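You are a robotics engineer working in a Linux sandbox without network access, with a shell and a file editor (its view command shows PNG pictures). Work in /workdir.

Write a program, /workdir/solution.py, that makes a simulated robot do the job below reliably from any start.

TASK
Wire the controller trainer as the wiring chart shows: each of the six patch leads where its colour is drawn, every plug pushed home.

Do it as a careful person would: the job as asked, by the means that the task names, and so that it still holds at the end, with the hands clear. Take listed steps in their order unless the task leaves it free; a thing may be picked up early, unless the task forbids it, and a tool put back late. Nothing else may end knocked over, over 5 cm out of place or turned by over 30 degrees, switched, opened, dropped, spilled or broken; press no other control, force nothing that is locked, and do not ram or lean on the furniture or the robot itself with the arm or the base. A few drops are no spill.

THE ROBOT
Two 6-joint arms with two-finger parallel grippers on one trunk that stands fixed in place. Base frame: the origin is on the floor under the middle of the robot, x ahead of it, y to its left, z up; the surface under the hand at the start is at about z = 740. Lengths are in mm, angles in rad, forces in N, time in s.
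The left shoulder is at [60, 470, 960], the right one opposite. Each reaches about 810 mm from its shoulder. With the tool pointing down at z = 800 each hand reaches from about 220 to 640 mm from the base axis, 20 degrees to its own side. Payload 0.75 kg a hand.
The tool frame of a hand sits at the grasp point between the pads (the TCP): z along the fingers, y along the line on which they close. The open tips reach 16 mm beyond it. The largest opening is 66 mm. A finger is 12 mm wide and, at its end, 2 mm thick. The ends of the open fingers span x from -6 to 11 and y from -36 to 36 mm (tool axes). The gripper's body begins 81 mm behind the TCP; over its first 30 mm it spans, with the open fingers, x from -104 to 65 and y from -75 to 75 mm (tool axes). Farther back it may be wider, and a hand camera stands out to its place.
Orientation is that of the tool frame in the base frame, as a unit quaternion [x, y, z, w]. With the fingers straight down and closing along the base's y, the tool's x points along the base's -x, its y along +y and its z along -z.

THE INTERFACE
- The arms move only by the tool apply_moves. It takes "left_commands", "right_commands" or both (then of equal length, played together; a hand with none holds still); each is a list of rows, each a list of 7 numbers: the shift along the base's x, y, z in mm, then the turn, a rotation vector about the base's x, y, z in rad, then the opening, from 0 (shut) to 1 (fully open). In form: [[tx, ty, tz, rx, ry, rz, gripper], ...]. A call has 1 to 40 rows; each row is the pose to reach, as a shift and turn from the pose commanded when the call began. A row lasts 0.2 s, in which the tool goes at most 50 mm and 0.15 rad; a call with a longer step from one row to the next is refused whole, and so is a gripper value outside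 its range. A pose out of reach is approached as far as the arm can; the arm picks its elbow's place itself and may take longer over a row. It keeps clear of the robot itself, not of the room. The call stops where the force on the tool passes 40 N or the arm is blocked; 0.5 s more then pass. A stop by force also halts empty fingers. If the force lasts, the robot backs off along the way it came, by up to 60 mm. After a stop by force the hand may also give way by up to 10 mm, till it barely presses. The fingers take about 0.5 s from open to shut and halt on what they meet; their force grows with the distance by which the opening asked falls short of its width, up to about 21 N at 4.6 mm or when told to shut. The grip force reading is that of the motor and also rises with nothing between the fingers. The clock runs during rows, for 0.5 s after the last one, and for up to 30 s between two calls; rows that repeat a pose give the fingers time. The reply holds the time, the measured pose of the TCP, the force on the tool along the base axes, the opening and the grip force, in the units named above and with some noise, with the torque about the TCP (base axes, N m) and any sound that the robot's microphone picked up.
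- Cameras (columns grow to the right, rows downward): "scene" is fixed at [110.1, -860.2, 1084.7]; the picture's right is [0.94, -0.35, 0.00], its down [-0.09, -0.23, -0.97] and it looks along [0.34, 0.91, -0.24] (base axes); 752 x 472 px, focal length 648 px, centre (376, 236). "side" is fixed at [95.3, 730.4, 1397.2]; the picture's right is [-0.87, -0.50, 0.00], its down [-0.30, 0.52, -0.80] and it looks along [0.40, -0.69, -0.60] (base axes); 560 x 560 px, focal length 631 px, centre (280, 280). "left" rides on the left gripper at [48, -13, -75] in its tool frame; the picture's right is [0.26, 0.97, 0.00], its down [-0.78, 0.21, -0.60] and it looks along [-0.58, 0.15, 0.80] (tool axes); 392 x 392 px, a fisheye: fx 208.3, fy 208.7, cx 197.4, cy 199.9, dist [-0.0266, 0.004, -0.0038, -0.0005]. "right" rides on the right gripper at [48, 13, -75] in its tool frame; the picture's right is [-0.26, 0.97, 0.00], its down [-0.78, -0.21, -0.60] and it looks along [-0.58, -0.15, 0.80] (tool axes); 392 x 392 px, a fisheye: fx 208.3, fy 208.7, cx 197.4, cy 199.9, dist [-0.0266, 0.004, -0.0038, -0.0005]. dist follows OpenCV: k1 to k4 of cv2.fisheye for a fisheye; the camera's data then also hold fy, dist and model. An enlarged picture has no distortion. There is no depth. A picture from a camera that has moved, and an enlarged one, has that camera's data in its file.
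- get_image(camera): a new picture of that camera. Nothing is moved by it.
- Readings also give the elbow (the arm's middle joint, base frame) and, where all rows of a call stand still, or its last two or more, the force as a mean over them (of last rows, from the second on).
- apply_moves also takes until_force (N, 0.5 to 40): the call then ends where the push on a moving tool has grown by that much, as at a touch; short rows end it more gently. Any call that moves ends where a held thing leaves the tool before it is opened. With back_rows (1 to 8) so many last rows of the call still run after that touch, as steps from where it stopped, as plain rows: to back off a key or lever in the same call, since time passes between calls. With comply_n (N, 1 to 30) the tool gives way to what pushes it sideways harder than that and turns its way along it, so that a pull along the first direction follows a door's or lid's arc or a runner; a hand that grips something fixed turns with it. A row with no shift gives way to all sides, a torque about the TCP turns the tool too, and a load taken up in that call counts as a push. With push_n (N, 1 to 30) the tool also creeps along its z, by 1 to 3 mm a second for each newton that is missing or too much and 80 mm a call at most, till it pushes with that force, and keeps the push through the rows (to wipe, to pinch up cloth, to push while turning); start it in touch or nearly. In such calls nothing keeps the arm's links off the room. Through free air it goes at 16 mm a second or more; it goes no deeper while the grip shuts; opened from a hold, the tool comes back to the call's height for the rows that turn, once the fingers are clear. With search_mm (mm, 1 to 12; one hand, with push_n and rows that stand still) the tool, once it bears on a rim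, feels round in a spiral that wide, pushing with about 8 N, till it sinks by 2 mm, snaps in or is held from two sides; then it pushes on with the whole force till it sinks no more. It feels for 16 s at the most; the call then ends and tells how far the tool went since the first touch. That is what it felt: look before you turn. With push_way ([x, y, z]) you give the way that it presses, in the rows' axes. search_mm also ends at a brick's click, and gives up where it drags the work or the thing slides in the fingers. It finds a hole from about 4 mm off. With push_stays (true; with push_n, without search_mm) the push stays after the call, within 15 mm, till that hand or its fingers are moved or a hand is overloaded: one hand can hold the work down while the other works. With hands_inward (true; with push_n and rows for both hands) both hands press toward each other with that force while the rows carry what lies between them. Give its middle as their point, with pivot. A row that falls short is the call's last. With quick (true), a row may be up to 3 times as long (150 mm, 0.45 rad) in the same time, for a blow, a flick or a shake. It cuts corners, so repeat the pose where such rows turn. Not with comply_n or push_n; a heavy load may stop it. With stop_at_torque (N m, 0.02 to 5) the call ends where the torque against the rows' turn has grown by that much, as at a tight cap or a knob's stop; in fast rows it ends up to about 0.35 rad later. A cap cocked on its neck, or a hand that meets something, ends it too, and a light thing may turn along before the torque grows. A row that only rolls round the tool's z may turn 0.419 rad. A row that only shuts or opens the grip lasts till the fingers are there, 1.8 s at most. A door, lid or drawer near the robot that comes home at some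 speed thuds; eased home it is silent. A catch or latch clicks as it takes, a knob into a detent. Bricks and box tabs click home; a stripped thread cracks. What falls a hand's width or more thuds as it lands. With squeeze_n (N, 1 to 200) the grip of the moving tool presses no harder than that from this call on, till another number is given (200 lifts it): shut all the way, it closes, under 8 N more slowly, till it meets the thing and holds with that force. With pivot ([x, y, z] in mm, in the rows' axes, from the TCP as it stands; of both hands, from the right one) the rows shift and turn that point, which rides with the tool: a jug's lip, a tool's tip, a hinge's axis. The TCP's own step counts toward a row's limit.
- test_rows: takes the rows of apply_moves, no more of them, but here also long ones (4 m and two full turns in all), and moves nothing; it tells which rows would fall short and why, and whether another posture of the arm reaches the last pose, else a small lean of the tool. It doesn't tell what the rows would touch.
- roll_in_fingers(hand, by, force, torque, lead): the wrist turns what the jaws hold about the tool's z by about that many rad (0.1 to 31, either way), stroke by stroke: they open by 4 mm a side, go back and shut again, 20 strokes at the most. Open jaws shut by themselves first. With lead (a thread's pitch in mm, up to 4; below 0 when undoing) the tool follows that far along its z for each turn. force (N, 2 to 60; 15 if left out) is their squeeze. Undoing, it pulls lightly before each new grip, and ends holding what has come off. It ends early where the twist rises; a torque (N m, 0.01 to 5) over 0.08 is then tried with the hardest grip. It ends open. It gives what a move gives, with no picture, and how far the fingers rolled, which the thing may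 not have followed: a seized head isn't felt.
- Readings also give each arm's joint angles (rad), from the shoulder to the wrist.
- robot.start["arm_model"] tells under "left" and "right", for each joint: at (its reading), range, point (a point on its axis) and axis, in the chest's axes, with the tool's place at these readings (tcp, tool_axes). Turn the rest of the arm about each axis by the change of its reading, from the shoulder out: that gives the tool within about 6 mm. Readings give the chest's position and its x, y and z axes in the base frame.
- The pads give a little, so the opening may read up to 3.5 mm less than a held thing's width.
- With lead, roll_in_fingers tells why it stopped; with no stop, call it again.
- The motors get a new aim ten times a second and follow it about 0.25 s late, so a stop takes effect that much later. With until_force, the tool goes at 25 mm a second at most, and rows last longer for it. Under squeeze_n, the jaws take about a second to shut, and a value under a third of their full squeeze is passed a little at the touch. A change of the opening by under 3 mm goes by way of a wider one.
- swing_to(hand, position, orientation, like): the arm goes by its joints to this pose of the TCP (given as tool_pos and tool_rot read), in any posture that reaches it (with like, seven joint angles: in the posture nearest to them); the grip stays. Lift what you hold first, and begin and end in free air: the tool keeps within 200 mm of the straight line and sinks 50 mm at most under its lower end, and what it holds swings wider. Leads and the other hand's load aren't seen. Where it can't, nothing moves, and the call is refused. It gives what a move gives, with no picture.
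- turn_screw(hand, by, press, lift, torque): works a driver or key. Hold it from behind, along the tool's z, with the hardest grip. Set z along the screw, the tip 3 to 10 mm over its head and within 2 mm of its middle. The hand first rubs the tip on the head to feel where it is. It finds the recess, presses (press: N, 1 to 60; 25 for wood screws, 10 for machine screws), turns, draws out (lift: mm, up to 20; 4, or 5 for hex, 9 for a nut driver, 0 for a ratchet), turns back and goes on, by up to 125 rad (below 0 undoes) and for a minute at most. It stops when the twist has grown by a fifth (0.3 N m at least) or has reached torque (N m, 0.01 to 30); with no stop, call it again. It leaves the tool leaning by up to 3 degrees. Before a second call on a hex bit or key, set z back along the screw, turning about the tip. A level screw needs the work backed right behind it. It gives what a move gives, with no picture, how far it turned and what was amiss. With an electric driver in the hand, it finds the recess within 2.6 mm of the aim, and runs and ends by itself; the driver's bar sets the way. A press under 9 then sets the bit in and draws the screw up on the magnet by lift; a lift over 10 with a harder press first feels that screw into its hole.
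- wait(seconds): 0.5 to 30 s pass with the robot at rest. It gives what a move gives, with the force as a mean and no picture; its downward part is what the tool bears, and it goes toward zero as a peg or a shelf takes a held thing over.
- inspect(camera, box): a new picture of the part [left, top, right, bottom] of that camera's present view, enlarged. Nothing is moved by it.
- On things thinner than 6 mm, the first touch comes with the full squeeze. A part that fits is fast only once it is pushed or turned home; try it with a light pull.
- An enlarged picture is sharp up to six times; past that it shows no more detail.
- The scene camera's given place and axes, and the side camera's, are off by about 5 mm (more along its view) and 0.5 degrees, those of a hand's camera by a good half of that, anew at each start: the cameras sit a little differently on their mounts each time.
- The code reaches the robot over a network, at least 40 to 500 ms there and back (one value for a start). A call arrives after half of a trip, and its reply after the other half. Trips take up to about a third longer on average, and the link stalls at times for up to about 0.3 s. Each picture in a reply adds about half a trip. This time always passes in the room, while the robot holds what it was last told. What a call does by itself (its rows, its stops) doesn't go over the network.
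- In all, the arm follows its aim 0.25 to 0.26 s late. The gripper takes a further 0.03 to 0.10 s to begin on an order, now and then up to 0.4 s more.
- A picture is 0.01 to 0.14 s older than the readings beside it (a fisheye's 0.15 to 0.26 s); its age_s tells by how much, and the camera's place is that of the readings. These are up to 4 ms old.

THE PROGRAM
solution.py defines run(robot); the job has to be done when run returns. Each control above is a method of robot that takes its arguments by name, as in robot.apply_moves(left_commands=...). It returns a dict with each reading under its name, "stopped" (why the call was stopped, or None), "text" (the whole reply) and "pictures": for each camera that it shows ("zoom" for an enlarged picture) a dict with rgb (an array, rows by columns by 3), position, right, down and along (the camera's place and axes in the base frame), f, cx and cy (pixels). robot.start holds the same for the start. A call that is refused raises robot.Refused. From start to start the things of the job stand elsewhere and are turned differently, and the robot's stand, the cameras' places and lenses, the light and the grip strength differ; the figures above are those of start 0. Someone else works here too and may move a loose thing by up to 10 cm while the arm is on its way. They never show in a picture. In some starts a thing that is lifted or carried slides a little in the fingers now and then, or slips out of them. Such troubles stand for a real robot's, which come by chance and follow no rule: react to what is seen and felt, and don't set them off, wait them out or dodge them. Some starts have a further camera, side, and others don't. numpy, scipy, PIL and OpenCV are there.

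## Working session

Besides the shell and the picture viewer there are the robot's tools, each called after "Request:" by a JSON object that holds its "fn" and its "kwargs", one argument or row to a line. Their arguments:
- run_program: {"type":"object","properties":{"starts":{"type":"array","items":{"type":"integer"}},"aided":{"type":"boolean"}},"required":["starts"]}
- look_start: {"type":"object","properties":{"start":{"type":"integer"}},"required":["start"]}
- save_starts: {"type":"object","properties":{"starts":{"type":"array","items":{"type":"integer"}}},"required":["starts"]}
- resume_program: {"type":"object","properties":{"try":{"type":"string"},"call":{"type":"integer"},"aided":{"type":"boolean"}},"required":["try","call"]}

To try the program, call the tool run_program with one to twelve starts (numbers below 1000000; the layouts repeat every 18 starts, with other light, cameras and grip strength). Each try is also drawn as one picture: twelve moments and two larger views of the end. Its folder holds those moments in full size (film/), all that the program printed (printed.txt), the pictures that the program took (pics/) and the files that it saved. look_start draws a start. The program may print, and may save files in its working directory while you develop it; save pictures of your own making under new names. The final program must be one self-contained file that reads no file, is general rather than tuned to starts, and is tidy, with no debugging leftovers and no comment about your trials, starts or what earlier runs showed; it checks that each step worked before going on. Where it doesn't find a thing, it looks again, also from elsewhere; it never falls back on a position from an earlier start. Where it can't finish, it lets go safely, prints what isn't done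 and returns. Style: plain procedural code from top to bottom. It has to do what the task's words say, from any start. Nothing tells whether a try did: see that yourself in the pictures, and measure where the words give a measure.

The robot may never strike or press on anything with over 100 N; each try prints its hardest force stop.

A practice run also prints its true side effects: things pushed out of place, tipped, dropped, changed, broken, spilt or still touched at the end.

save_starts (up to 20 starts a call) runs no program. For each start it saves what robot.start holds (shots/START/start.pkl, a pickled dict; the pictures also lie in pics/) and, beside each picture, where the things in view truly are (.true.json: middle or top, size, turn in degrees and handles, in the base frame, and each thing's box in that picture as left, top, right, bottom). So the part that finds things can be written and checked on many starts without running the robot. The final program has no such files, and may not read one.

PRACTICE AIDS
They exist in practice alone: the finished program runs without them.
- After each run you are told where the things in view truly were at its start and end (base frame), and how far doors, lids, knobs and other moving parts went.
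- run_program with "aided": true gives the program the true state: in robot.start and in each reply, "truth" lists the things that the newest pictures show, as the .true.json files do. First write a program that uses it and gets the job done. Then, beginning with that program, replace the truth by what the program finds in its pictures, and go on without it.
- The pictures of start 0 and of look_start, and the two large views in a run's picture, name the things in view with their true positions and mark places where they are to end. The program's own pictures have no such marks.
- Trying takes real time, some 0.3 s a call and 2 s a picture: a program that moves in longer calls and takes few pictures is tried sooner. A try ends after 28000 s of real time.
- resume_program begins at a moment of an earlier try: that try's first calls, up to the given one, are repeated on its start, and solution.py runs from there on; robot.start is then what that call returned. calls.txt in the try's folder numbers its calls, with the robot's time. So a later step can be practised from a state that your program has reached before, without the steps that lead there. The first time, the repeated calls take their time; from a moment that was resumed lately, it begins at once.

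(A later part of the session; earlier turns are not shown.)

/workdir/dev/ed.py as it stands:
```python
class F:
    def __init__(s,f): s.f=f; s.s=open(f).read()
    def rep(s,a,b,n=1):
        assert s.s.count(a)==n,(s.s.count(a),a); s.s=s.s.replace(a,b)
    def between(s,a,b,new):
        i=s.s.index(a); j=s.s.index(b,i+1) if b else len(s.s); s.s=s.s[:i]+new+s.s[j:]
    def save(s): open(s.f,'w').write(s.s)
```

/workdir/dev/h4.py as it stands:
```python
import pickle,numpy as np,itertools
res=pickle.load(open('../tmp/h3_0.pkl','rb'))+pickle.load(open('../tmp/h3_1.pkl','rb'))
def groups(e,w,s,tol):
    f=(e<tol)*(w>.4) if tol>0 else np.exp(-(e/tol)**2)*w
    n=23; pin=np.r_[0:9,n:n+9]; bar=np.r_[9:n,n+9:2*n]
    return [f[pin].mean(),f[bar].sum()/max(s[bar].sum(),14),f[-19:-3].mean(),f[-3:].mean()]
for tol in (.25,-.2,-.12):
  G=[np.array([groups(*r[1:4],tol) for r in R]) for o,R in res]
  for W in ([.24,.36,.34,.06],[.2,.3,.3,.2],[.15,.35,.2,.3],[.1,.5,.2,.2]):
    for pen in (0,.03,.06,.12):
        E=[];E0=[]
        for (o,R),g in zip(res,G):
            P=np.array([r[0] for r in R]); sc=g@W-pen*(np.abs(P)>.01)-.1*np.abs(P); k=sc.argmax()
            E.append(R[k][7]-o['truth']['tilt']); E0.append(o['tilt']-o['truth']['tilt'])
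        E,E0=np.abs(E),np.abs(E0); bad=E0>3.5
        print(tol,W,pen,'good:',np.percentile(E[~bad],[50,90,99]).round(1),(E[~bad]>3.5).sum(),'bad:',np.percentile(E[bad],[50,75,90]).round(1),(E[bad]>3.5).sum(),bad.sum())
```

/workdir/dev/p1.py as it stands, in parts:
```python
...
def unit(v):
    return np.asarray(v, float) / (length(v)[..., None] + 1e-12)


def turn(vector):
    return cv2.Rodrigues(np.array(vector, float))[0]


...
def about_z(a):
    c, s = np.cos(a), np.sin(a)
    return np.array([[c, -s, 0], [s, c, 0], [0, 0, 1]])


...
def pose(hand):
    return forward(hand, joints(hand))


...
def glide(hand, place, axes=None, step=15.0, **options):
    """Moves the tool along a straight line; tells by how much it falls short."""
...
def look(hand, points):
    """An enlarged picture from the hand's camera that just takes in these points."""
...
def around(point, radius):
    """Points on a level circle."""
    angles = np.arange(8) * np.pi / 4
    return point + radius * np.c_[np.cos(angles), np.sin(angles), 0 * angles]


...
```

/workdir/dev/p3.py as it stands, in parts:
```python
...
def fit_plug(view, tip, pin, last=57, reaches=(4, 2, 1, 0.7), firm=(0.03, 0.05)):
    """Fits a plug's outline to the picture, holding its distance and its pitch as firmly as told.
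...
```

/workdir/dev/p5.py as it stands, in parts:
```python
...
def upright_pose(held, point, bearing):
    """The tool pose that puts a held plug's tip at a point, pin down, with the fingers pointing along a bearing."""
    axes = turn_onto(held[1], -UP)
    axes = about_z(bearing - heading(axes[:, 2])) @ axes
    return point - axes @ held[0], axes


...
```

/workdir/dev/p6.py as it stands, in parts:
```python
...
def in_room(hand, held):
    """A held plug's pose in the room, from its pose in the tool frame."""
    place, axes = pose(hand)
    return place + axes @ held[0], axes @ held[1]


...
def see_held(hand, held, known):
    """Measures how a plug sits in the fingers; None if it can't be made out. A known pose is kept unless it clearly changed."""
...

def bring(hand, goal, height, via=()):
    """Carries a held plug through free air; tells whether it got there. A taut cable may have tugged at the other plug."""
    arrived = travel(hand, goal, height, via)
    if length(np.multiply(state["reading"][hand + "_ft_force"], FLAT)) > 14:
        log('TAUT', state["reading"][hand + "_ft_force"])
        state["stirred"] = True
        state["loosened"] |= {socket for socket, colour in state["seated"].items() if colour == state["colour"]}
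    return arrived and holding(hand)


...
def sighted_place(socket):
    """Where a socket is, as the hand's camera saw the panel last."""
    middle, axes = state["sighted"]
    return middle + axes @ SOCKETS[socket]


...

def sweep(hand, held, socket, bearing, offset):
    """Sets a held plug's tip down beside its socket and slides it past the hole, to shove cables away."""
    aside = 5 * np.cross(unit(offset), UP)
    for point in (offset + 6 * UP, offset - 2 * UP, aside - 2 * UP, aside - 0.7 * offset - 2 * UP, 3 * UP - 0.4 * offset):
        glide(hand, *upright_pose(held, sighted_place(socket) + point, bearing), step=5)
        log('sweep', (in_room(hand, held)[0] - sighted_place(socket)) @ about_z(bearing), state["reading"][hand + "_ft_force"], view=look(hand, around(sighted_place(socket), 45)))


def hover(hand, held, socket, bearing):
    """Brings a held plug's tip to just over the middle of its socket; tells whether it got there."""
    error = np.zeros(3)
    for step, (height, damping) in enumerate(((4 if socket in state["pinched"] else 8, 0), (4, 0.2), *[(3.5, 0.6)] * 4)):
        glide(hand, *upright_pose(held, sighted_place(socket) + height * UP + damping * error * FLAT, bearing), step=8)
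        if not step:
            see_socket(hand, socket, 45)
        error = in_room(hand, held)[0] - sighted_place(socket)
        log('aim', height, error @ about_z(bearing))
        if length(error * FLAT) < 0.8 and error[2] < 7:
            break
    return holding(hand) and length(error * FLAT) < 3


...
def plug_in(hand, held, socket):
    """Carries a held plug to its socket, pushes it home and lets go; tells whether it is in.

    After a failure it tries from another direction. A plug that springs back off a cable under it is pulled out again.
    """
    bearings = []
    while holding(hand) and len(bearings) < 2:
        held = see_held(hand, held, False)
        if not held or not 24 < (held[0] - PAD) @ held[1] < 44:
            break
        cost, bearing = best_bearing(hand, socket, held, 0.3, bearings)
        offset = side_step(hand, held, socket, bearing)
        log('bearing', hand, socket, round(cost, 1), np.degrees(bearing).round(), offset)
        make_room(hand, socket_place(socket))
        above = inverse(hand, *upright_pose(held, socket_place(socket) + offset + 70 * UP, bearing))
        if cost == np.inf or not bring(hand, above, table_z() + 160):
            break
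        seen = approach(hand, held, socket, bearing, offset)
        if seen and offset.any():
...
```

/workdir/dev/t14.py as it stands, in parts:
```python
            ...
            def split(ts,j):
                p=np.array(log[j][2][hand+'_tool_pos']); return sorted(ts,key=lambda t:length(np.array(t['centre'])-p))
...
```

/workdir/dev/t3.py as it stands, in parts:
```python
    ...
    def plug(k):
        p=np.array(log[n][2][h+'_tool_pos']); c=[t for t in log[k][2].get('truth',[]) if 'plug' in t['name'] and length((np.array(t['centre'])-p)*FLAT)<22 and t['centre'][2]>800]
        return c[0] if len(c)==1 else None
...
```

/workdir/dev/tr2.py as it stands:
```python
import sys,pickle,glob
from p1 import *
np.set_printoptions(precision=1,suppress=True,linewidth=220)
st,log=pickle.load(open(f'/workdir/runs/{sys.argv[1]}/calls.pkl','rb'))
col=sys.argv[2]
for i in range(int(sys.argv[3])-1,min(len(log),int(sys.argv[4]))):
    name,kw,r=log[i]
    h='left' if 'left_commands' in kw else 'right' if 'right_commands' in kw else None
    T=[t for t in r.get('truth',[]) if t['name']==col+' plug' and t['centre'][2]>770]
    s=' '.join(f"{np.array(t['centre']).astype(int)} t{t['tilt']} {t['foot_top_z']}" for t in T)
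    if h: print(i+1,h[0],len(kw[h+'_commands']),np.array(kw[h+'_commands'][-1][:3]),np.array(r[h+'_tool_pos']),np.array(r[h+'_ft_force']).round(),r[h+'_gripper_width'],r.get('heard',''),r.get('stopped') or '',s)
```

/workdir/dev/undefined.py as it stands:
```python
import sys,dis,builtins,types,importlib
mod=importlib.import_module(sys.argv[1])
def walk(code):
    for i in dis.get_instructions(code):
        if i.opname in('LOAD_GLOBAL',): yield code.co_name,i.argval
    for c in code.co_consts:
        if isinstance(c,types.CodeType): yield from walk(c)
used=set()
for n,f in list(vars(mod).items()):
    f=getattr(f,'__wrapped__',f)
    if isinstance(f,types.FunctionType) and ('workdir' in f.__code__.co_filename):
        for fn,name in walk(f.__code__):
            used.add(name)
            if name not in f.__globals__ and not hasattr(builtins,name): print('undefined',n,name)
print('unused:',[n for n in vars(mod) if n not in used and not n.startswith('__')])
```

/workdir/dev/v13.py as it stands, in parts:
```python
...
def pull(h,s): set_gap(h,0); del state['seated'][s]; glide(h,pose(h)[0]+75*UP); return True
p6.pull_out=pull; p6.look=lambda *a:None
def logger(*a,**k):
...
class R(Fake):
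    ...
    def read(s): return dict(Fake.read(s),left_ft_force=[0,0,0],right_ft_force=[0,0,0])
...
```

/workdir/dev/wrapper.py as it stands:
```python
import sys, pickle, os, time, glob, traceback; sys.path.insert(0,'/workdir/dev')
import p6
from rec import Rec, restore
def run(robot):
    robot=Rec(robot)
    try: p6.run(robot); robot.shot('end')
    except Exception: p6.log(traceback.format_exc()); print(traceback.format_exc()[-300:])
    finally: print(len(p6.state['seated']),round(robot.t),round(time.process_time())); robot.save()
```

```bash
cd /workdir/dev; cat > h5.py <<'E'
exec(open('h4.py').read().split('for tol')[0])
np.set_printoptions(precision=2,suppress=True,linewidth=220)
W=[.24,.36,.3,.1]
for o,R in res:
    g=np.array([groups(*r[1:4],-.2) for r in R]); P=np.array([r[0] for r in R]); sc=g@W; k=(sc-.08*(np.abs(P)>.01)-.1*np.abs(P)).argmax()
    e,e0=R[k][7]-o['truth']['tilt'],o['tilt']-o['truth']['tilt']
    if abs(e)>3.5 or abs(e0)>3.5: print(o['run'][-2:],o['k'],o['truth']['name'][:3],'t',o['truth']['tilt'],'e0',round(e0),'e',round(e),'P',round(np.degrees(P[k])),(100*sc).astype(int),g[6],g[k])
E
python h5.py
```

```text
18 15 yel t 6 e0 -5 e -3 P 0 [45 54 70 69 79 83 75 66 72 68 59 54 48 49 51] [0.7  0.87 0.86 0.15] [0.7  0.87 0.86 0.15]
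18 156 red t 1 e0 0 e 4 P 4 [47 57 56 67 66 73 72 82 80 75 66 73 65 58 55] [0.77 0.83 0.74 0.2 ] [0.78 0.91 0.82 0.61]
18 201 gre t 6 e0 -5 e -4 P 0 [53 60 60 59 54 55 52 53 48 57 54 55 61 52 38] [0.44 0.85 0.22 0.48] [0.44 0.85 0.22 0.48]
18 207 gre t 5 e0 -4 e -4 P 0 [55 59 51 52 55 56 59 57 50 61 58 44 47 41 37] [0.6  0.81 0.36 0.49] [0.6  0.81 0.36 0.49]
18 211 gre t 5 e0 -4 e 0 P -4 [38 49 61 69 75 79 70 72 73 68 64 56 58 43 49] [0.58 0.88 0.75 0.22] [0.58 0.91 0.77 0.98]
22 45 bla t 4 e0 -4 e -3 P 0 [39 41 49 54 58 71 80 71 76 64 70 73 67 51 51] [0.55 0.83 0.91 1.  ] [0.55 0.83 0.91 1.  ]
27 49 bla t 1 e0 11 e 11 P 0 [25 22 26 29 40 43 50 50 49 45 48 46 40 40 39] [0.58 0.55 0.53 0.09] [0.58 0.55 0.53 0.09]
28 71 blu t 1 e0 0 e 7 P 8 [44 48 40 49 55 54 47 41 60 50 55 58 49 51 53] [0.53 0.44 0.54 0.28] [0.7  0.56 0.45 1.  ]
30 68 blu t 17 e0 -16 e -15 P 0 [47 49 50 62 58 54 58 55 48 41 52 48 45 32 43] [0.38 0.74 0.49 0.82] [0.38 0.74 0.49 0.82]
30 87 blu t 6 e0 -5 e 2 P -8 [32 41 41 50 53 49 44 41 42 42 50 54 46 48 41] [0.67 0.45 0.27 0.39] [0.61 0.5  0.38 0.96]
30 93 blu t 8 e0 -7 e -6 P 0 [36 39 38 47 46 47 46 51 55 55 49 52 49 47 47] [0.65 0.54 0.27 0.36] [0.65 0.54 0.27 0.36]
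30 96 blu t 8 e0 -8 e -8 P 0 [31 42 47 66 66 56 70 67 62 69 64 57 40 40 40] [0.6  0.78 0.7  0.67] [0.6  0.78 0.7  0.67]
30 239 red t 1 e0 -1 e 4 P 4 [42 47 49 53 55 65 63 73 65 64 62 63 48 49 49] [0.74 0.57 0.66 0.51] [0.83 0.67 0.69 0.88]
30 304 gre t 15 e0 -15 e -3 P 12 [35 33 31 37 40 48 43 55 74 75 68 61 67 59 52] [0.31 0.44 0.59 0.25] [0.6  0.62 0.98 0.97]
30 309 gre t 18 e0 -17 e -3 P 16 [38 35 44 40 44 43 49 53 65 75 77 51 52 59 53] [0.48 0.52 0.53 0.31] [0.53 0.72 0.97 0.91]
31 59 blu t 1 e0 0 e 11 P 12 [22 25 27 29 36 51 56 55 65 72 60 55 51 58 49] [0.55 0.48 0.69 0.53] [0.69 0.74 0.76 0.66]
32 259 red t 34 e0 -33 e -2 P 32 [45 39 34 35 41 46 35 39 44 36 42 35 55 54 62] [0.36 0.33 0.35 0.46] [0.64 0.51 0.95 0.01]
33 66 blu t 1 e0 0 e 4 P 4 [40 44 53 58 64 75 67 78 75 69 61 59 54 57 55] [0.38 0.89 0.85 0.08] [0.49 0.96 0.78 0.9 ]
35 274 gre t 2 e0 -1 e 4 P 8 [48 54 50 52 65 74 68 80 81 73 65 55 56 59 54] [0.78 0.78 0.66 0.2 ] [0.79 0.86 0.79 0.75]
24 5 bla t 5 e0 -4 e -3 P 0 [50 40 42 42 48 55 70 65 64 66 73 70 52 56 51] [0.68 0.76 0.67 0.64] [0.68 0.76 0.67 0.64]
24 15 bla t 18 e0 -15 e -1 P 16 [35 36 39 46 50 54 59 63 67 79 88 64 55 62 61] [0.54 0.81 0.54 0.09] [0.68 0.94 0.93 1.  ]
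24 21 bla t 18 e0 -17 e -3 P 16 [33 40 38 48 53 57 60 62 67 77 82 67 54 56 61] [0.59 0.81 0.51 0.16] [0.73 0.82 0.86 1.  ]
24 27 bla t 19 e0 -18 e -3 P 16 [33 40 41 43 51 57 64 67 69 82 84 52 50 57 47] [0.68 0.81 0.53 0.28] [0.73 0.81 0.92 0.99]
18 12 yel t 3 e0 -3 e 4 P -8 [70 74 74 74 88 83 74 73 69 61 61 57 53 52 43] [0.65 0.9  0.87 0.  ] [0.74 0.94 0.89 0.99]
18 18 yel t 5 e0 -4 e -3 P 0 [52 53 56 72 82 80 82 80 76 68 60 56 53 46 49] [0.85 0.94 0.75 0.62] [0.85 0.94 0.75 0.62]
18 30 yel t 3 e0 -3 e 6 P 8 [31 36 43 48 60 72 62 72 84 74 63 65 56 63 62] [0.75 0.41 0.75 0.69] [0.82 0.77 0.91 0.97]
18 204 gre t 5 e0 -4 e 3 P -8 [55 59 58 59 60 49 49 45 52 51 53 56 49 45 47] [0.43 0.73 0.21 0.62] [0.37 0.76 0.59 0.66]
18 210 gre t 5 e0 -4 e -4 P 0 [60 55 59 63 65 63 57 61 59 58 55 54 58 49 39] [0.54 0.85 0.4  0.21] [0.54 0.85 0.4  0.21]
18 213 gre t 4 e0 -4 e 2 P -8 [44 41 54 61 74 68 56 72 63 67 53 55 58 48 52] [0.75 0.49 0.67 0.05] [0.79 0.78 0.61 0.87]
18 224 gre t 4 e0 -4 e -2 P 0 [38 51 51 50 63 65 70 56 68 58 50 43 57 37 45] [0.3  0.85 0.77 0.99] [0.3  0.85 0.77 0.99]
20 205 gre t 1 e0 0 e 9 P 8 [28 28 40 48 55 67 66 52 76 73 61 52 54 53 55] [0.49 0.56 0.84 0.96] [0.69 0.79 0.75 0.91]
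22 43 bla t 4 e0 -4 e -3 P 0 [49 54 54 57 64 69 77 74 70 68 64 55 50 45 47] [0.65 0.78 0.81 1.  ] [0.65 0.78 0.81 1.  ]
28 7 yel t 6 e0 -4 e 3 P 8 [43 47 46 50 55 62 67 73 78 76 70 67 56 49 53] [0.51 0.83 0.83 0.08] [0.64 0.84 0.87 0.7 ]
28 244 red t 1 e0 -1 e 4 P -4 [50 44 64 63 76 77 66 61 63 54 52 59 55 48 46] [0.52 0.79 0.84 0.  ] [0.54 0.84 0.82 0.99]
30 66 blu t 17 e0 -17 e -15 P 0 [57 53 52 59 54 51 50 49 48 47 43 40 38 28 30] [0.27 0.88 0.39 0.06] [0.27 0.88 0.39 0.06]
30 84 blu t 6 e0 -4 e -4 P 0 [31 33 34 40 46 45 47 45 48 47 44 41 42 40 41] [0.76 0.31 0.54 0.21] [0.76 0.31 0.54 0.21]
30 90 blu t 8 e0 -8 e -8 P 0 [39 39 40 46 44 50 49 53 48 45 46 52 49 42 43] [0.58 0.5  0.39 0.59] [0.58 0.5  0.39 0.59]
30 94 blu t 6 e0 -4 e -4 P 0 [50 44 59 71 75 70 68 70 59 65 53 56 55 56 50] [0.78 0.69 0.74 0.31] [0.78 0.69 0.74 0.31]
30 98 blu t 8 e0 -8 e -8 P 0 [25 32 34 42 48 54 54 62 61 54 57 51 45 39 43] [0.41 0.55 0.72 0.33] [0.41 0.55 0.72 0.33]
30 302 gre t 106 e0 -14 e -3 P 12 [32 53 51 52 55 57 65 68 74 77 70 73 65 60 60] [0.67 0.68 0.64 0.52] [0.54 0.79 0.93 0.87]
30 306 gre t 15 e0 -15 e -5 P 8 [27 37 36 39 41 44 48 60 77 75 69 60 66 61 61] [0.54 0.48 0.57 0.14] [0.8  0.66 0.85 0.9 ]
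30 312 gre t 21 e0 -21 e -4 P 16 [26 34 36 34 41 38 50 52 57 61 78 48 59 56 54] [0.59 0.51 0.41 0.62] [0.72 0.65 0.97 0.9 ]
31 61 blu t 0 e0 0 e 12 P 12 [21 24 25 38 43 62 53 54 62 64 57 53 54 61 54] [0.6  0.22 0.72 0.93] [0.8  0.57 0.59 0.73]
32 84 blu t 1 e0 -1 e 7 P 8 [45 48 46 46 52 62 55 60 66 59 57 49 45 48 40] [0.38 0.64 0.69 0.32] [0.29 0.86 0.66 0.9 ]
32 212 red t 1 e0 2 e 7 P 4 [45 47 50 64 76 78 67 78 76 67 66 54 51 48 50] [0.62 0.79 0.82 0.  ] [0.66 0.83 0.78 0.98]
32 249 red t 0 e0 0 e 9 P 8 [36 44 44 39 53 71 57 66 72 58 56 55 56 56 49] [0.51 0.32 0.85 0.8 ] [0.7  0.77 0.71 0.61]
32 257 red t 35 e0 -29 e -29 P 0 [43 40 38 35 46 43 48 45 46 48 35 36 35 37 42] [0.58 0.43 0.52 0.28] [0.58 0.43 0.52 0.28]
32 261 red t 34 e0 -33 e -6 P 28 [34 31 36 33 38 35 39 32 43 37 41 44 52 63 62] [0.36 0.33 0.46 0.58] [0.62 0.41 0.84 0.87]
24 3 bla t 8 e0 -6 e -3 P 0 [50 46 45 50 56 59 73 76 70 66 64 64 58 53 45] [0.68 0.75 0.78 0.7 ] [0.68 0.75 0.78 0.7 ]
24 7 bla t 6 e0 -6 e -3 P 0 [51 38 39 45 54 61 71 72 60 69 67 68 55 51 54] [0.6  0.84 0.66 0.65] [0.6  0.84 0.66 0.65]
24 18 bla t 18 e0 -18 e -2 P 16 [35 39 39 47 53 59 60 62 68 79 83 72 55 51 51] [0.64 0.81 0.52 0.06] [0.75 0.81 0.88 1.  ]
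24 24 bla t 18 e0 -17 e -2 P 16 [34 39 38 50 50 55 59 61 65 71 78 55 46 53 55] [0.59 0.82 0.49 0.14] [0.7  0.79 0.77 0.99]
24 28 bla t 19 e0 -18 e -6 P 12 [32 37 33 34 34 43 57 61 62 76 76 43 49 54 52] [0.56 0.71 0.53 0.3 ] [0.72 0.74 0.85 0.71]
```

```bash
cd /workdir/dev; cat > h6.py <<'E'
exec(open('h4.py').read().split('for tol')[0])
G=[np.array([groups(*r[1:4],.25) for r in R]) for o,R in res]
for W in ([.24,.36,.34,.06],[.24,.36,.3,.1]):
  for pen in (.08,.12,.16):
    E=[];E0=[]
    for (o,R),g in zip(res,G):
        P=np.array([r[0] for r in R]); sc=g@W; w=o['line'].split(); base=max(float(w[4]),float(w[5]))
        sc=np.where(np.abs(P)>.2,sc-pen-.1*np.abs(P),0); k=sc.argmax()
        E0.append(o['tilt']-o['truth']['tilt']); E.append(R[k][7]-o['truth']['tilt'] if sc[k]>base and sc[k]>.6 else E0[-1])
    E,E0=np.abs(E),np.abs(E0); bad=E0>10
    print(W,pen,'false',(E[~bad]>E0[~bad]+3).sum(),'fixed',(E[bad]<7).sum(),bad.sum())
  for pen in (0,.03,.05):
    E=[];E0=[]
    for (o,R),g in zip(res,G):
        P=np.array([r[0] for r in R]); sc=g@W; w=o['line'].split(); base=max(float(w[4]),float(w[5]))
        sc=np.where(np.abs(P)>.2,sc-pen,0); k=sc.argmax()
        E0.append(o['tilt']-o['truth']['tilt']); E.append(R[k][7]-o['truth']['tilt'] if sc[k]>base and sc[k]>.6 else E0[-1])
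    E,E0=np.abs(E),np.abs(E0); bad=E0>10
    print(W,pen,'false',(E[~bad]>E0[~bad]+3).sum(),'fixed',(E[bad]<7).sum(),bad.sum())
E
python h6.py
```

```text
[0.24, 0.36, 0.34, 0.06] 0.08 false 40 fixed 11 17
[0.24, 0.36, 0.34, 0.06] 0.12 false 18 fixed 10 17
[0.24, 0.36, 0.34, 0.06] 0.16 false 6 fixed 7 17
[0.24, 0.36, 0.34, 0.06] 0 false 176 fixed 15 17
[0.24, 0.36, 0.34, 0.06] 0.03 false 118 fixed 15 17
[0.24, 0.36, 0.34, 0.06] 0.05 false 87 fixed 15 17
[0.24, 0.36, 0.3, 0.1] 0.08 false 36 fixed 11 17
[0.24, 0.36, 0.3, 0.1] 0.12 false 16 fixed 10 17
[0.24, 0.36, 0.3, 0.1] 0.16 false 7 fixed 7 17
[0.24, 0.36, 0.3, 0.1] 0 false 158 fixed 15 17
[0.24, 0.36, 0.3, 0.1] 0.03 false 120 fixed 14 17
[0.24, 0.36, 0.3, 0.1] 0.05 false 85 fixed 13 17
```

```bash
cd /workdir/dev; cat > h6.py <<'E'
exec(open('h4.py').read().split('for tol')[0])
for tol in (.25,.18,-.2,-.25):
  G=[np.array([groups(*r[1:4],tol) for r in R]) for o,R in res]
  for pen in (.12,.16,.2):
    E=[];E0=[]
    for (o,R),g in zip(res,G):
        P=np.array([r[0] for r in R]); sc=g@[.24,.36,.34,.06]; base=sc[6]
        sc=np.where(np.abs(P)>.2,sc-pen,0); k=sc.argmax()
        E0.append(o['tilt']-o['truth']['tilt']); E.append(R[k][7]-o['truth']['tilt'] if sc[k]>base else E0[-1])
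    E,E0=np.abs(E),np.abs(E0); bad=E0>10
    print(tol,pen,'false',(E[~bad]>E0[~bad]+3).sum(),'fixed',(E[bad]<7).sum(),bad.sum())
E
python h6.py
```

```text
0.25 0.12 false 8 fixed 12 17
0.25 0.16 false 4 fixed 11 17
0.25 0.2 false 2 fixed 5 17
0.18 0.12 false 10 fixed 11 17
0.18 0.16 false 4 fixed 11 17
0.18 0.2 false 1 fixed 10 17
-0.2 0.12 false 3 fixed 13 17
-0.2 0.16 false 0 fixed 12 17
-0.2 0.2 false 0 fixed 9 17
-0.25 0.12 false 2 fixed 12 17
-0.25 0.16 false 0 fixed 12 17
-0.25 0.2 false 0 fixed 7 17
```

```bash
cd /workdir/dev; cat > e25.py <<'E'
from ed import F
f=F('p6.py')
f.rep('''def bring(hand, goal''','''def see_tipping(hand, held):
    """A held plug's pose anew if the picture clearly shows it tipped between the pads, else as it was."""
    place, axes = pose(hand)
    tip, pin = in_room(hand, held)
    view = look(hand, around(tip - 12 * pin, 24))
    sight, options = unit(tip - PIN * pin - view["place"]), []
    for pitch in (0, -0.35, -0.28, -0.21, 0.21, 0.28, 0.35, 0.42, 0.5, 0.57):
        way = turn(pitch * axes[:, 1]) @ pin
        start = tip + PIN * (way - pin) + sight * ((GRIP_AT - PIN) * (way - pin) @ sight)
        share, *plug = fit_plug(view, start, way, last=30, reaches=(1, 0.7), firm=(0.1, 0.3))
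        options.append((share - 0.15, ((plug[0] - place) @ axes, plug[1] @ axes)) if pitch else (share, held))
    log('tipping', [round(float(o[0]), 2) for o in options], view=view)
    return max(options, key=lambda option: option[0])[1]


def bring(hand, goal''')
f.rep('''        held = see_held(hand, held, False)
''','''        held = see_held(hand, held, False)
        if held and (bearings or socket in state["pinched"]):
            held = see_tipping(hand, held)
''')
f.between('def sweep(','def hover(','''def sweep(hand, held, socket, bearing, offset):
    """Lowers a held plug beside its socket and moves it past the hole just over the panel, to shove cables away."""
    for share, height in ((1, 7), (1, 2), (0, 1.5), (-0.7, 1.5), (-0.3, 3)):
        glide(hand, *upright_pose(held, sighted_place(socket) + share * offset + height * UP, bearing), step=5)
        log('sweep', (in_room(hand, held)[0] - sighted_place(socket)) @ about_z(bearing), state["reading"][hand + "_ft_force"], view=look(hand, around(sighted_place(socket), 45)))


''')
f.save()
f=F('v13.py'); f.rep("p6.pull_out=pull;","p6.pull_out=pull; p6.see_tipping=lambda h,held:held;"); f.save()
E
python e25.py; python undefined.py p6; sed -i 's/make_sure(2); make_sure(8); make_sure(socket); robot.shot(.after2.)/pass/' ../solution.py
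```

```text
unused: ['functools', 'NamedTuple', 'run']
```

Request:
{"fn": "resume_program", "kwargs": {
  "try": "019_start24",
  "call": 271,
  "aided": true
}}

```text
start 24: the program ran to its end; ended at 662 s after 54 calls; force stops 0; side effects: none; picture: runs/022_start24/film.png
truly, at the start (base frame, mm): red patch lead middle [424.0, -261.0, 742.0]; red plug middle [527.0, -248.0, 746.0], turned -96.0 degrees; red plug middle [547.0, -293.0, 746.0], turned -96.0 degrees; blue patch lead middle [470.0, 450.0, 742.0]; blue plug middle [573.0, 438.0, 746.0], turned -110.0 degrees; blue plug middle [581.0, 389.0, 746.0], turned -110.0 degrees; black patch lead middle [274.0, -218.0, 742.0]; black plug middle [352.0, -150.0, 746.0], turned -62.0 degrees; black plug middle [394.0, -176.0, 746.0], turned -62.0 degrees; yellow patch lead middle [331.0, 182.0, 742.0]; yellow plug middle [415.0, 242.0, 746.0], turned -67.0 degrees; yellow plug middle [454.0, 212.0, 746.0], turned -67.0 degrees; green patch lead middle [433.0, 354.0, 742.0]; green plug middle [531.0, 320.0, 746.0], turned -122.0 degrees; green plug middle [529.0, 271.0, 746.0], turned -122.0 degrees; white patch lead middle [411.0, -384.0, 742.0]
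truly, at the end (base frame, mm): red patch lead middle [424.0, -261.0, 742.0]; red plug middle [527.0, -248.0, 746.0], turned -95.0 degrees; red plug middle [547.0, -293.0, 746.0], turned -96.0 degrees; blue patch lead middle [470.0, 450.0, 742.0]; blue plug middle [573.0, 438.0, 746.0], turned -110.0 degrees; blue plug middle [581.0, 389.0, 746.0], turned -110.0 degrees; black patch lead middle [499.0, -65.0, 820.0]; black plug middle [449.0, 10.0, 805.0], turned -167.0 degrees; black plug middle [492.0, -175.0, 746.0], turned 40.0 degrees; yellow patch lead middle [436.0, 32.0, 832.0]; yellow plug middle [445.0, 52.0, 805.0], turned -15.0 degrees; yellow plug middle [354.0, 44.0, 805.0], turned -29.0 degrees; green patch lead middle [433.0, 354.0, 742.0]; green plug middle [531.0, 320.0, 746.0], turned -122.0 degrees; green plug middle [529.0, 271.0, 746.0], turned -122.0 degrees; white patch lead middle [411.0, -384.0, 742.0]
```

```bash
cd /workdir/runs; cut -c1-210 022_start24/log.txt; cd ../dev;  python tr2.py 022_start24 black 9 60 | cut -c1-170
```

```text
[2 594s #1] socket 0.47 1.6 [ 0.9 -0.7  0.3] [-0.1  0.2 -0.1]
[3 594s #2] standing 3 black 3.25 true 3.01
[9 604s] unplugged pop 11.4 NOTE (np.float64(-12.0), [-0.1, 1.2, 1.4]) NOTE (np.float64(-13.555555555555555), [-0.1, 1.3, 2.9]) NOTE (np.float64(-15.11111111111111), [0.9, 4.3, 10.3]) NOTE (np.float64(-16.66666
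[11 606s #3] held 0.61 0.78 [24.5  0.7 36. ] 51.0 1.3 24
[12 606s #4] tipping [0.82, 0.33, 0.39, 0.47, 0.73, 0.63, 0.46, 0.47, 0.47, 0.45]
[12 606s] bearing right 3 0.3 92.0 [  0.5 -18.    0. ]
[15 612s #5] socket 0.94 4.7 [ 0.5 -1.3  1.2] [-0.1 -0.  -0.2]
[16 612s #6] held 0.78 0.76 [24.5  0.6 36. ] 51.0 1.3 24
[18 615s #7] socket 1.0 2.8 [ 1.  -0.3  0.6] [ 0.1  0.1 -0.1]
[19 615s #8] held 0.59 0.64 [24.6  0.4 36. ] 51.1 0.6 24
[21 618s #9] sweep [-16.9  -0.2   7.1] [1.0, 0.3, 0.2]
[23 620s #10] sweep [-18.4  -0.4   4. ] [-0.5, -0.3, 0.2]
[25 623s #11] sweep [-0.9  0.5 -1.5] [-0.2, 0.2, 1.9]
[27 626s #12] sweep [13.6 -0.2  2.4] [0.3, 0.1, 0.0]
[29 628s #13] sweep [ 5.   0.4 -2.2] [-0.4, -0.6, -0.1]
[31 630s #14] socket 0.94 2.3 [ 1.1 -0.3  0.4] [ 0.1 -0.  -0.1]
[31 630s] aim 4 [-0.1  0.5  0.6]
[35 635s #15] socket 0.94 2.3 [ 0.9 -0.5  0.3] [-0.   0.2 -0.1] NOTE [-0.4, -0.0, 0.4] NOTE (7, [-1.1, -1.0, -1.8]) NOTE (0, [-1.0, -0.8, -1.4])
[36 635s #16] held 0.72 0.79 [24.6  0.3 35.9] 51.1 1.0 24
[36 635s] contact -1.9 [-1.  -2.8  0. ]
[36 635s] peck miss [-1.1  1.  -0.9] 11.2 drift [ 0.4  0.2 -1.8] stray [ 0.5  0.7 -0.6]
[39 640s #17] socket 1.0 2.8 [ 1.1 -0.4  0.3] [ 0.   0.1 -0.3]
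[39 640s] aim 4 [1.  1.  6.2]
[40 642s] aim 4 [ 0.9 -1.5  9.2]
[41 643s] aim 3.5 [ 1.7 -1.3  8.7]
[42 645s] aim 3.5 [ 0.3 -1.6  3.5]
[43 647s] aim 3.5 [ 0.  -1.3  3.1]
[44 649s] aim 3.5 [ 1.2 -0.6  4.2]
[49 656s] peck SNAP [ -0.6   0.8 -14. ] 11.1 drift [ 0.4  0.2 -1.8] stray [ 0.5  0.7 -0.6] NOTE [2.0, -1.3, -0.6] NOTE (8, [-2.7, -1.6, -7.6]) NOTE (0, [-2.7, -1.5, -7.8]) NOTE (13, [0.5, -1.2, -5.5]) NOTE (0, 
[51 658s #18] standing 3 black -0.25 true 0.01
[51 658s] result True
9 r 3 [ -8.6  -9.7 -19.4] [446.1   0.1 842.9] [ 2.  2. -3.] 11.4   [449  10 833] t8 [803.0, 862.0]
10 r 11 [ 1.9 -0.5 50. ] [449.4  -0.3 894.7] [ 1. -0. -2.] 11.4   [451  10 884] t8 [855.0, 914.0]
13 r 7 [ -3.1 -18.8   4.3] [446.4 -18.9 901.3] [1. 1. 0.] 11.4   [449  -8 891] t6 [862.0, 920.0]
14 r 8 [ -0.3  -0.2 -27.3] [445.8 -19.3 880.6] [-1. -2. -1.] 11.2   [448  -9 870] t7 [841.0, 900.0]
17 r 8 [  0.6  -1.  -28.4] [445.3 -21.  851.3] [-3. -1.  0.] 11.2   [448 -11 841] t7 [812.0, 870.0]
20 r 7 [  1.6   1.6 -14.7] [447.  -18.3 836.7] [1. 0. 0.] 11.2   [450  -8 827] t7 [797.0, 856.0]
22 r 6 [-0.1 -1.  -5.1] [447.1 -19.8 833.6] [-0. -0.  0.] 11.2   [449  -9 823] t6 [794.0, 853.0]
24 r 8 [-0.8 18.5 -2.5] [446.3  -2.2 828.2] [-0.  0.  2.] 11.2   [449   8 818] t7 [789.0, 847.0]
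26 r 7 [-0.3 13.5  3. ] [445.8  12.3 832.1] [0. 0. 0.] 11.2   [448  22 822] t6 [793.0, 851.0]
28 r 6 [ 0.4 -8.2  0.5] [446.1   3.8 827.5] [-0. -1. -0.] 11.2   [449  14 817] t7 [788.0, 847.0]
30 r 6 [ 0.3 -5.1  6.1] [446.   -1.3 830.2] [ 2.  2. -2.] 11.2   [449   9 820] t7 [791.0, 849.0]
32 r 6 [-0.   0.  -4.6] [446.5  -1.8 829.9] [-1. -0.  0.] 11.2   [449   8 820] t6 [791.0, 849.0]
33 r 3 [ -6.   -6.2 -25.2] [445.4  -2.8 828.1] [ 2.  2. 10.] 11.2   [448   7 818] t7 [789.0, 847.0]
34 r 3 [ 6.   6.2 23.4] [445.5  -2.6 828.5] [-2. -2. -1.] 11.2   [448   8 818] t7 [789.0, 848.0]
37 r 6 [ 0.1 -0.   7.9] [445.2  -3.7 829.3] [-0.  0. -1.] 11.2   [448   6 819] t7 [790.0, 849.0]
38 r 5 [1.6 4.7 3.2] [445.9   2.  834.6] [-1. -1. -1.] 11.2   [449  12 825] t7 [795.0, 854.0]
40 r 5 [ 0.9 -0.7 -2.2] [448.3   1.9 837.6] [-3. -2. -0.] 11.2   [451  12 828] t7 [798.0, 857.0]
41 r 5 [-0.4 -0.3 -5.7] [448.1   2.5 837. ] [-2. -1.  0.] 11.2   [451  13 827] t6 [798.0, 856.0]
42 r 5 [-0.3 -0.4 -5.1] [448.6   1.5 831.9] [-3. -2.  1.] 11.2   [451  12 822] t7 [793.0, 851.0]
43 r 5 [-0.6 -0.2  0. ] [448.3   1.2 831.5] [-1. -1.  0.] 11.2   [451  11 821] t7 [792.0, 851.0]
44 r 5 [-0.5 -0.1  0.4] [447.7   2.  832.5] [ 2.  1. -0.] 11.2   [451  12 823] t6 [793.0, 852.0]
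45 r 7 [-0.1  0.  -8.2] [448.1   2.7 827.7] [-0.  0.  4.] 11.2   [451  13 818] t6 [789.0, 847.0]
46 r 3 [ -6.6  -6.9 -27.5] [445.4   1.1 820.1] [3. 3. 7.] 11.2   [448  11 810] t3 [781.0, 839.0]
47 r 3 [ 6.6  6.9 19.9] [445.4   1.2 819.9] [-2. -2.  0.] 11.2   [448  11 810] t3 [781.0, 839.0]
48 r 3 [ -9.7 -10.1 -37.4] [445.9  -0.  814.4] [ 0.  2. 18.] 11.1 snap  [449  10 805] t1 [776.0, 833.0]
49 r 3 [ 9.7 10.1 31.9] [446.1   0.2 814.4] [-6. -7.  3.] 11.1   [449  11 805] t1 [776.0, 833.0]
50 r 2 [0. 0. 0.] [446.6   1.4 815.2] [-3. -3.  2.] 23.1   [449  10 805] t0 [776.0, 833.0]
52 r 9 [  1.1 -31.5  36.7] [447.9 -29.3 838.2] [ 5.  3. -2.] 23.1   [449  10 805] t0 [776.0, 833.0]
```

```bash
cd /workdir/dev; sed -i "/height = state\['robot'\].height(socket) or height#DBG/d" p6.py; grep -n "TIME_LIMIT =" p1.py; cp wrapper.py ../solution.py; python undefined.py p6; timeout 300 python v13.py 5 | cut -c1-200; mkdir -p bak23; cp p?.py bak23/
```

```text
52:TIME_LIMIT = 2300
unused: ['functools', 'NamedTuple', 'run']
start 5 [ 472. -133.  791.] -11 11429
   yellow =2r(0.2@92) Ml65>[70,235]@-20v0 =8l(0.7@-32) 
   black =3r(0.2@96) =3r(0.2@96)o-180 =3r(0.2@96)o80 =7r(0.3@-14) 
   blue Ml65>[-130,160]@20v0 =1l(1.6@-69) =1l(1.6@-69)o-180 =1l(1.6@-69)o80 =9r(0.3@96) 
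   white Mr90>[-50,-210]@0v0 =4r(0.2@105) =11r(0.2@124) 
   red Mr115>[-170,40]@100v1 tow Ml90>[-50,235]@-100v2 =0l(0.8@-69) =6l(0.2@-87) =6l(0.2@-87)o180 =6l(0.2@-87)o80 
   green Ml90>[-170,120]@-80v1 tow Mr90>[70,-210]@40v3 =5r(0.2@110) =10r(1.0@-9) =10r(1.0@-9)o180 =10r(1.0@-9)o80 
   undo unplug tow Mr51>[70,-235]@0v1
   17 s cpu 868 s rows
```

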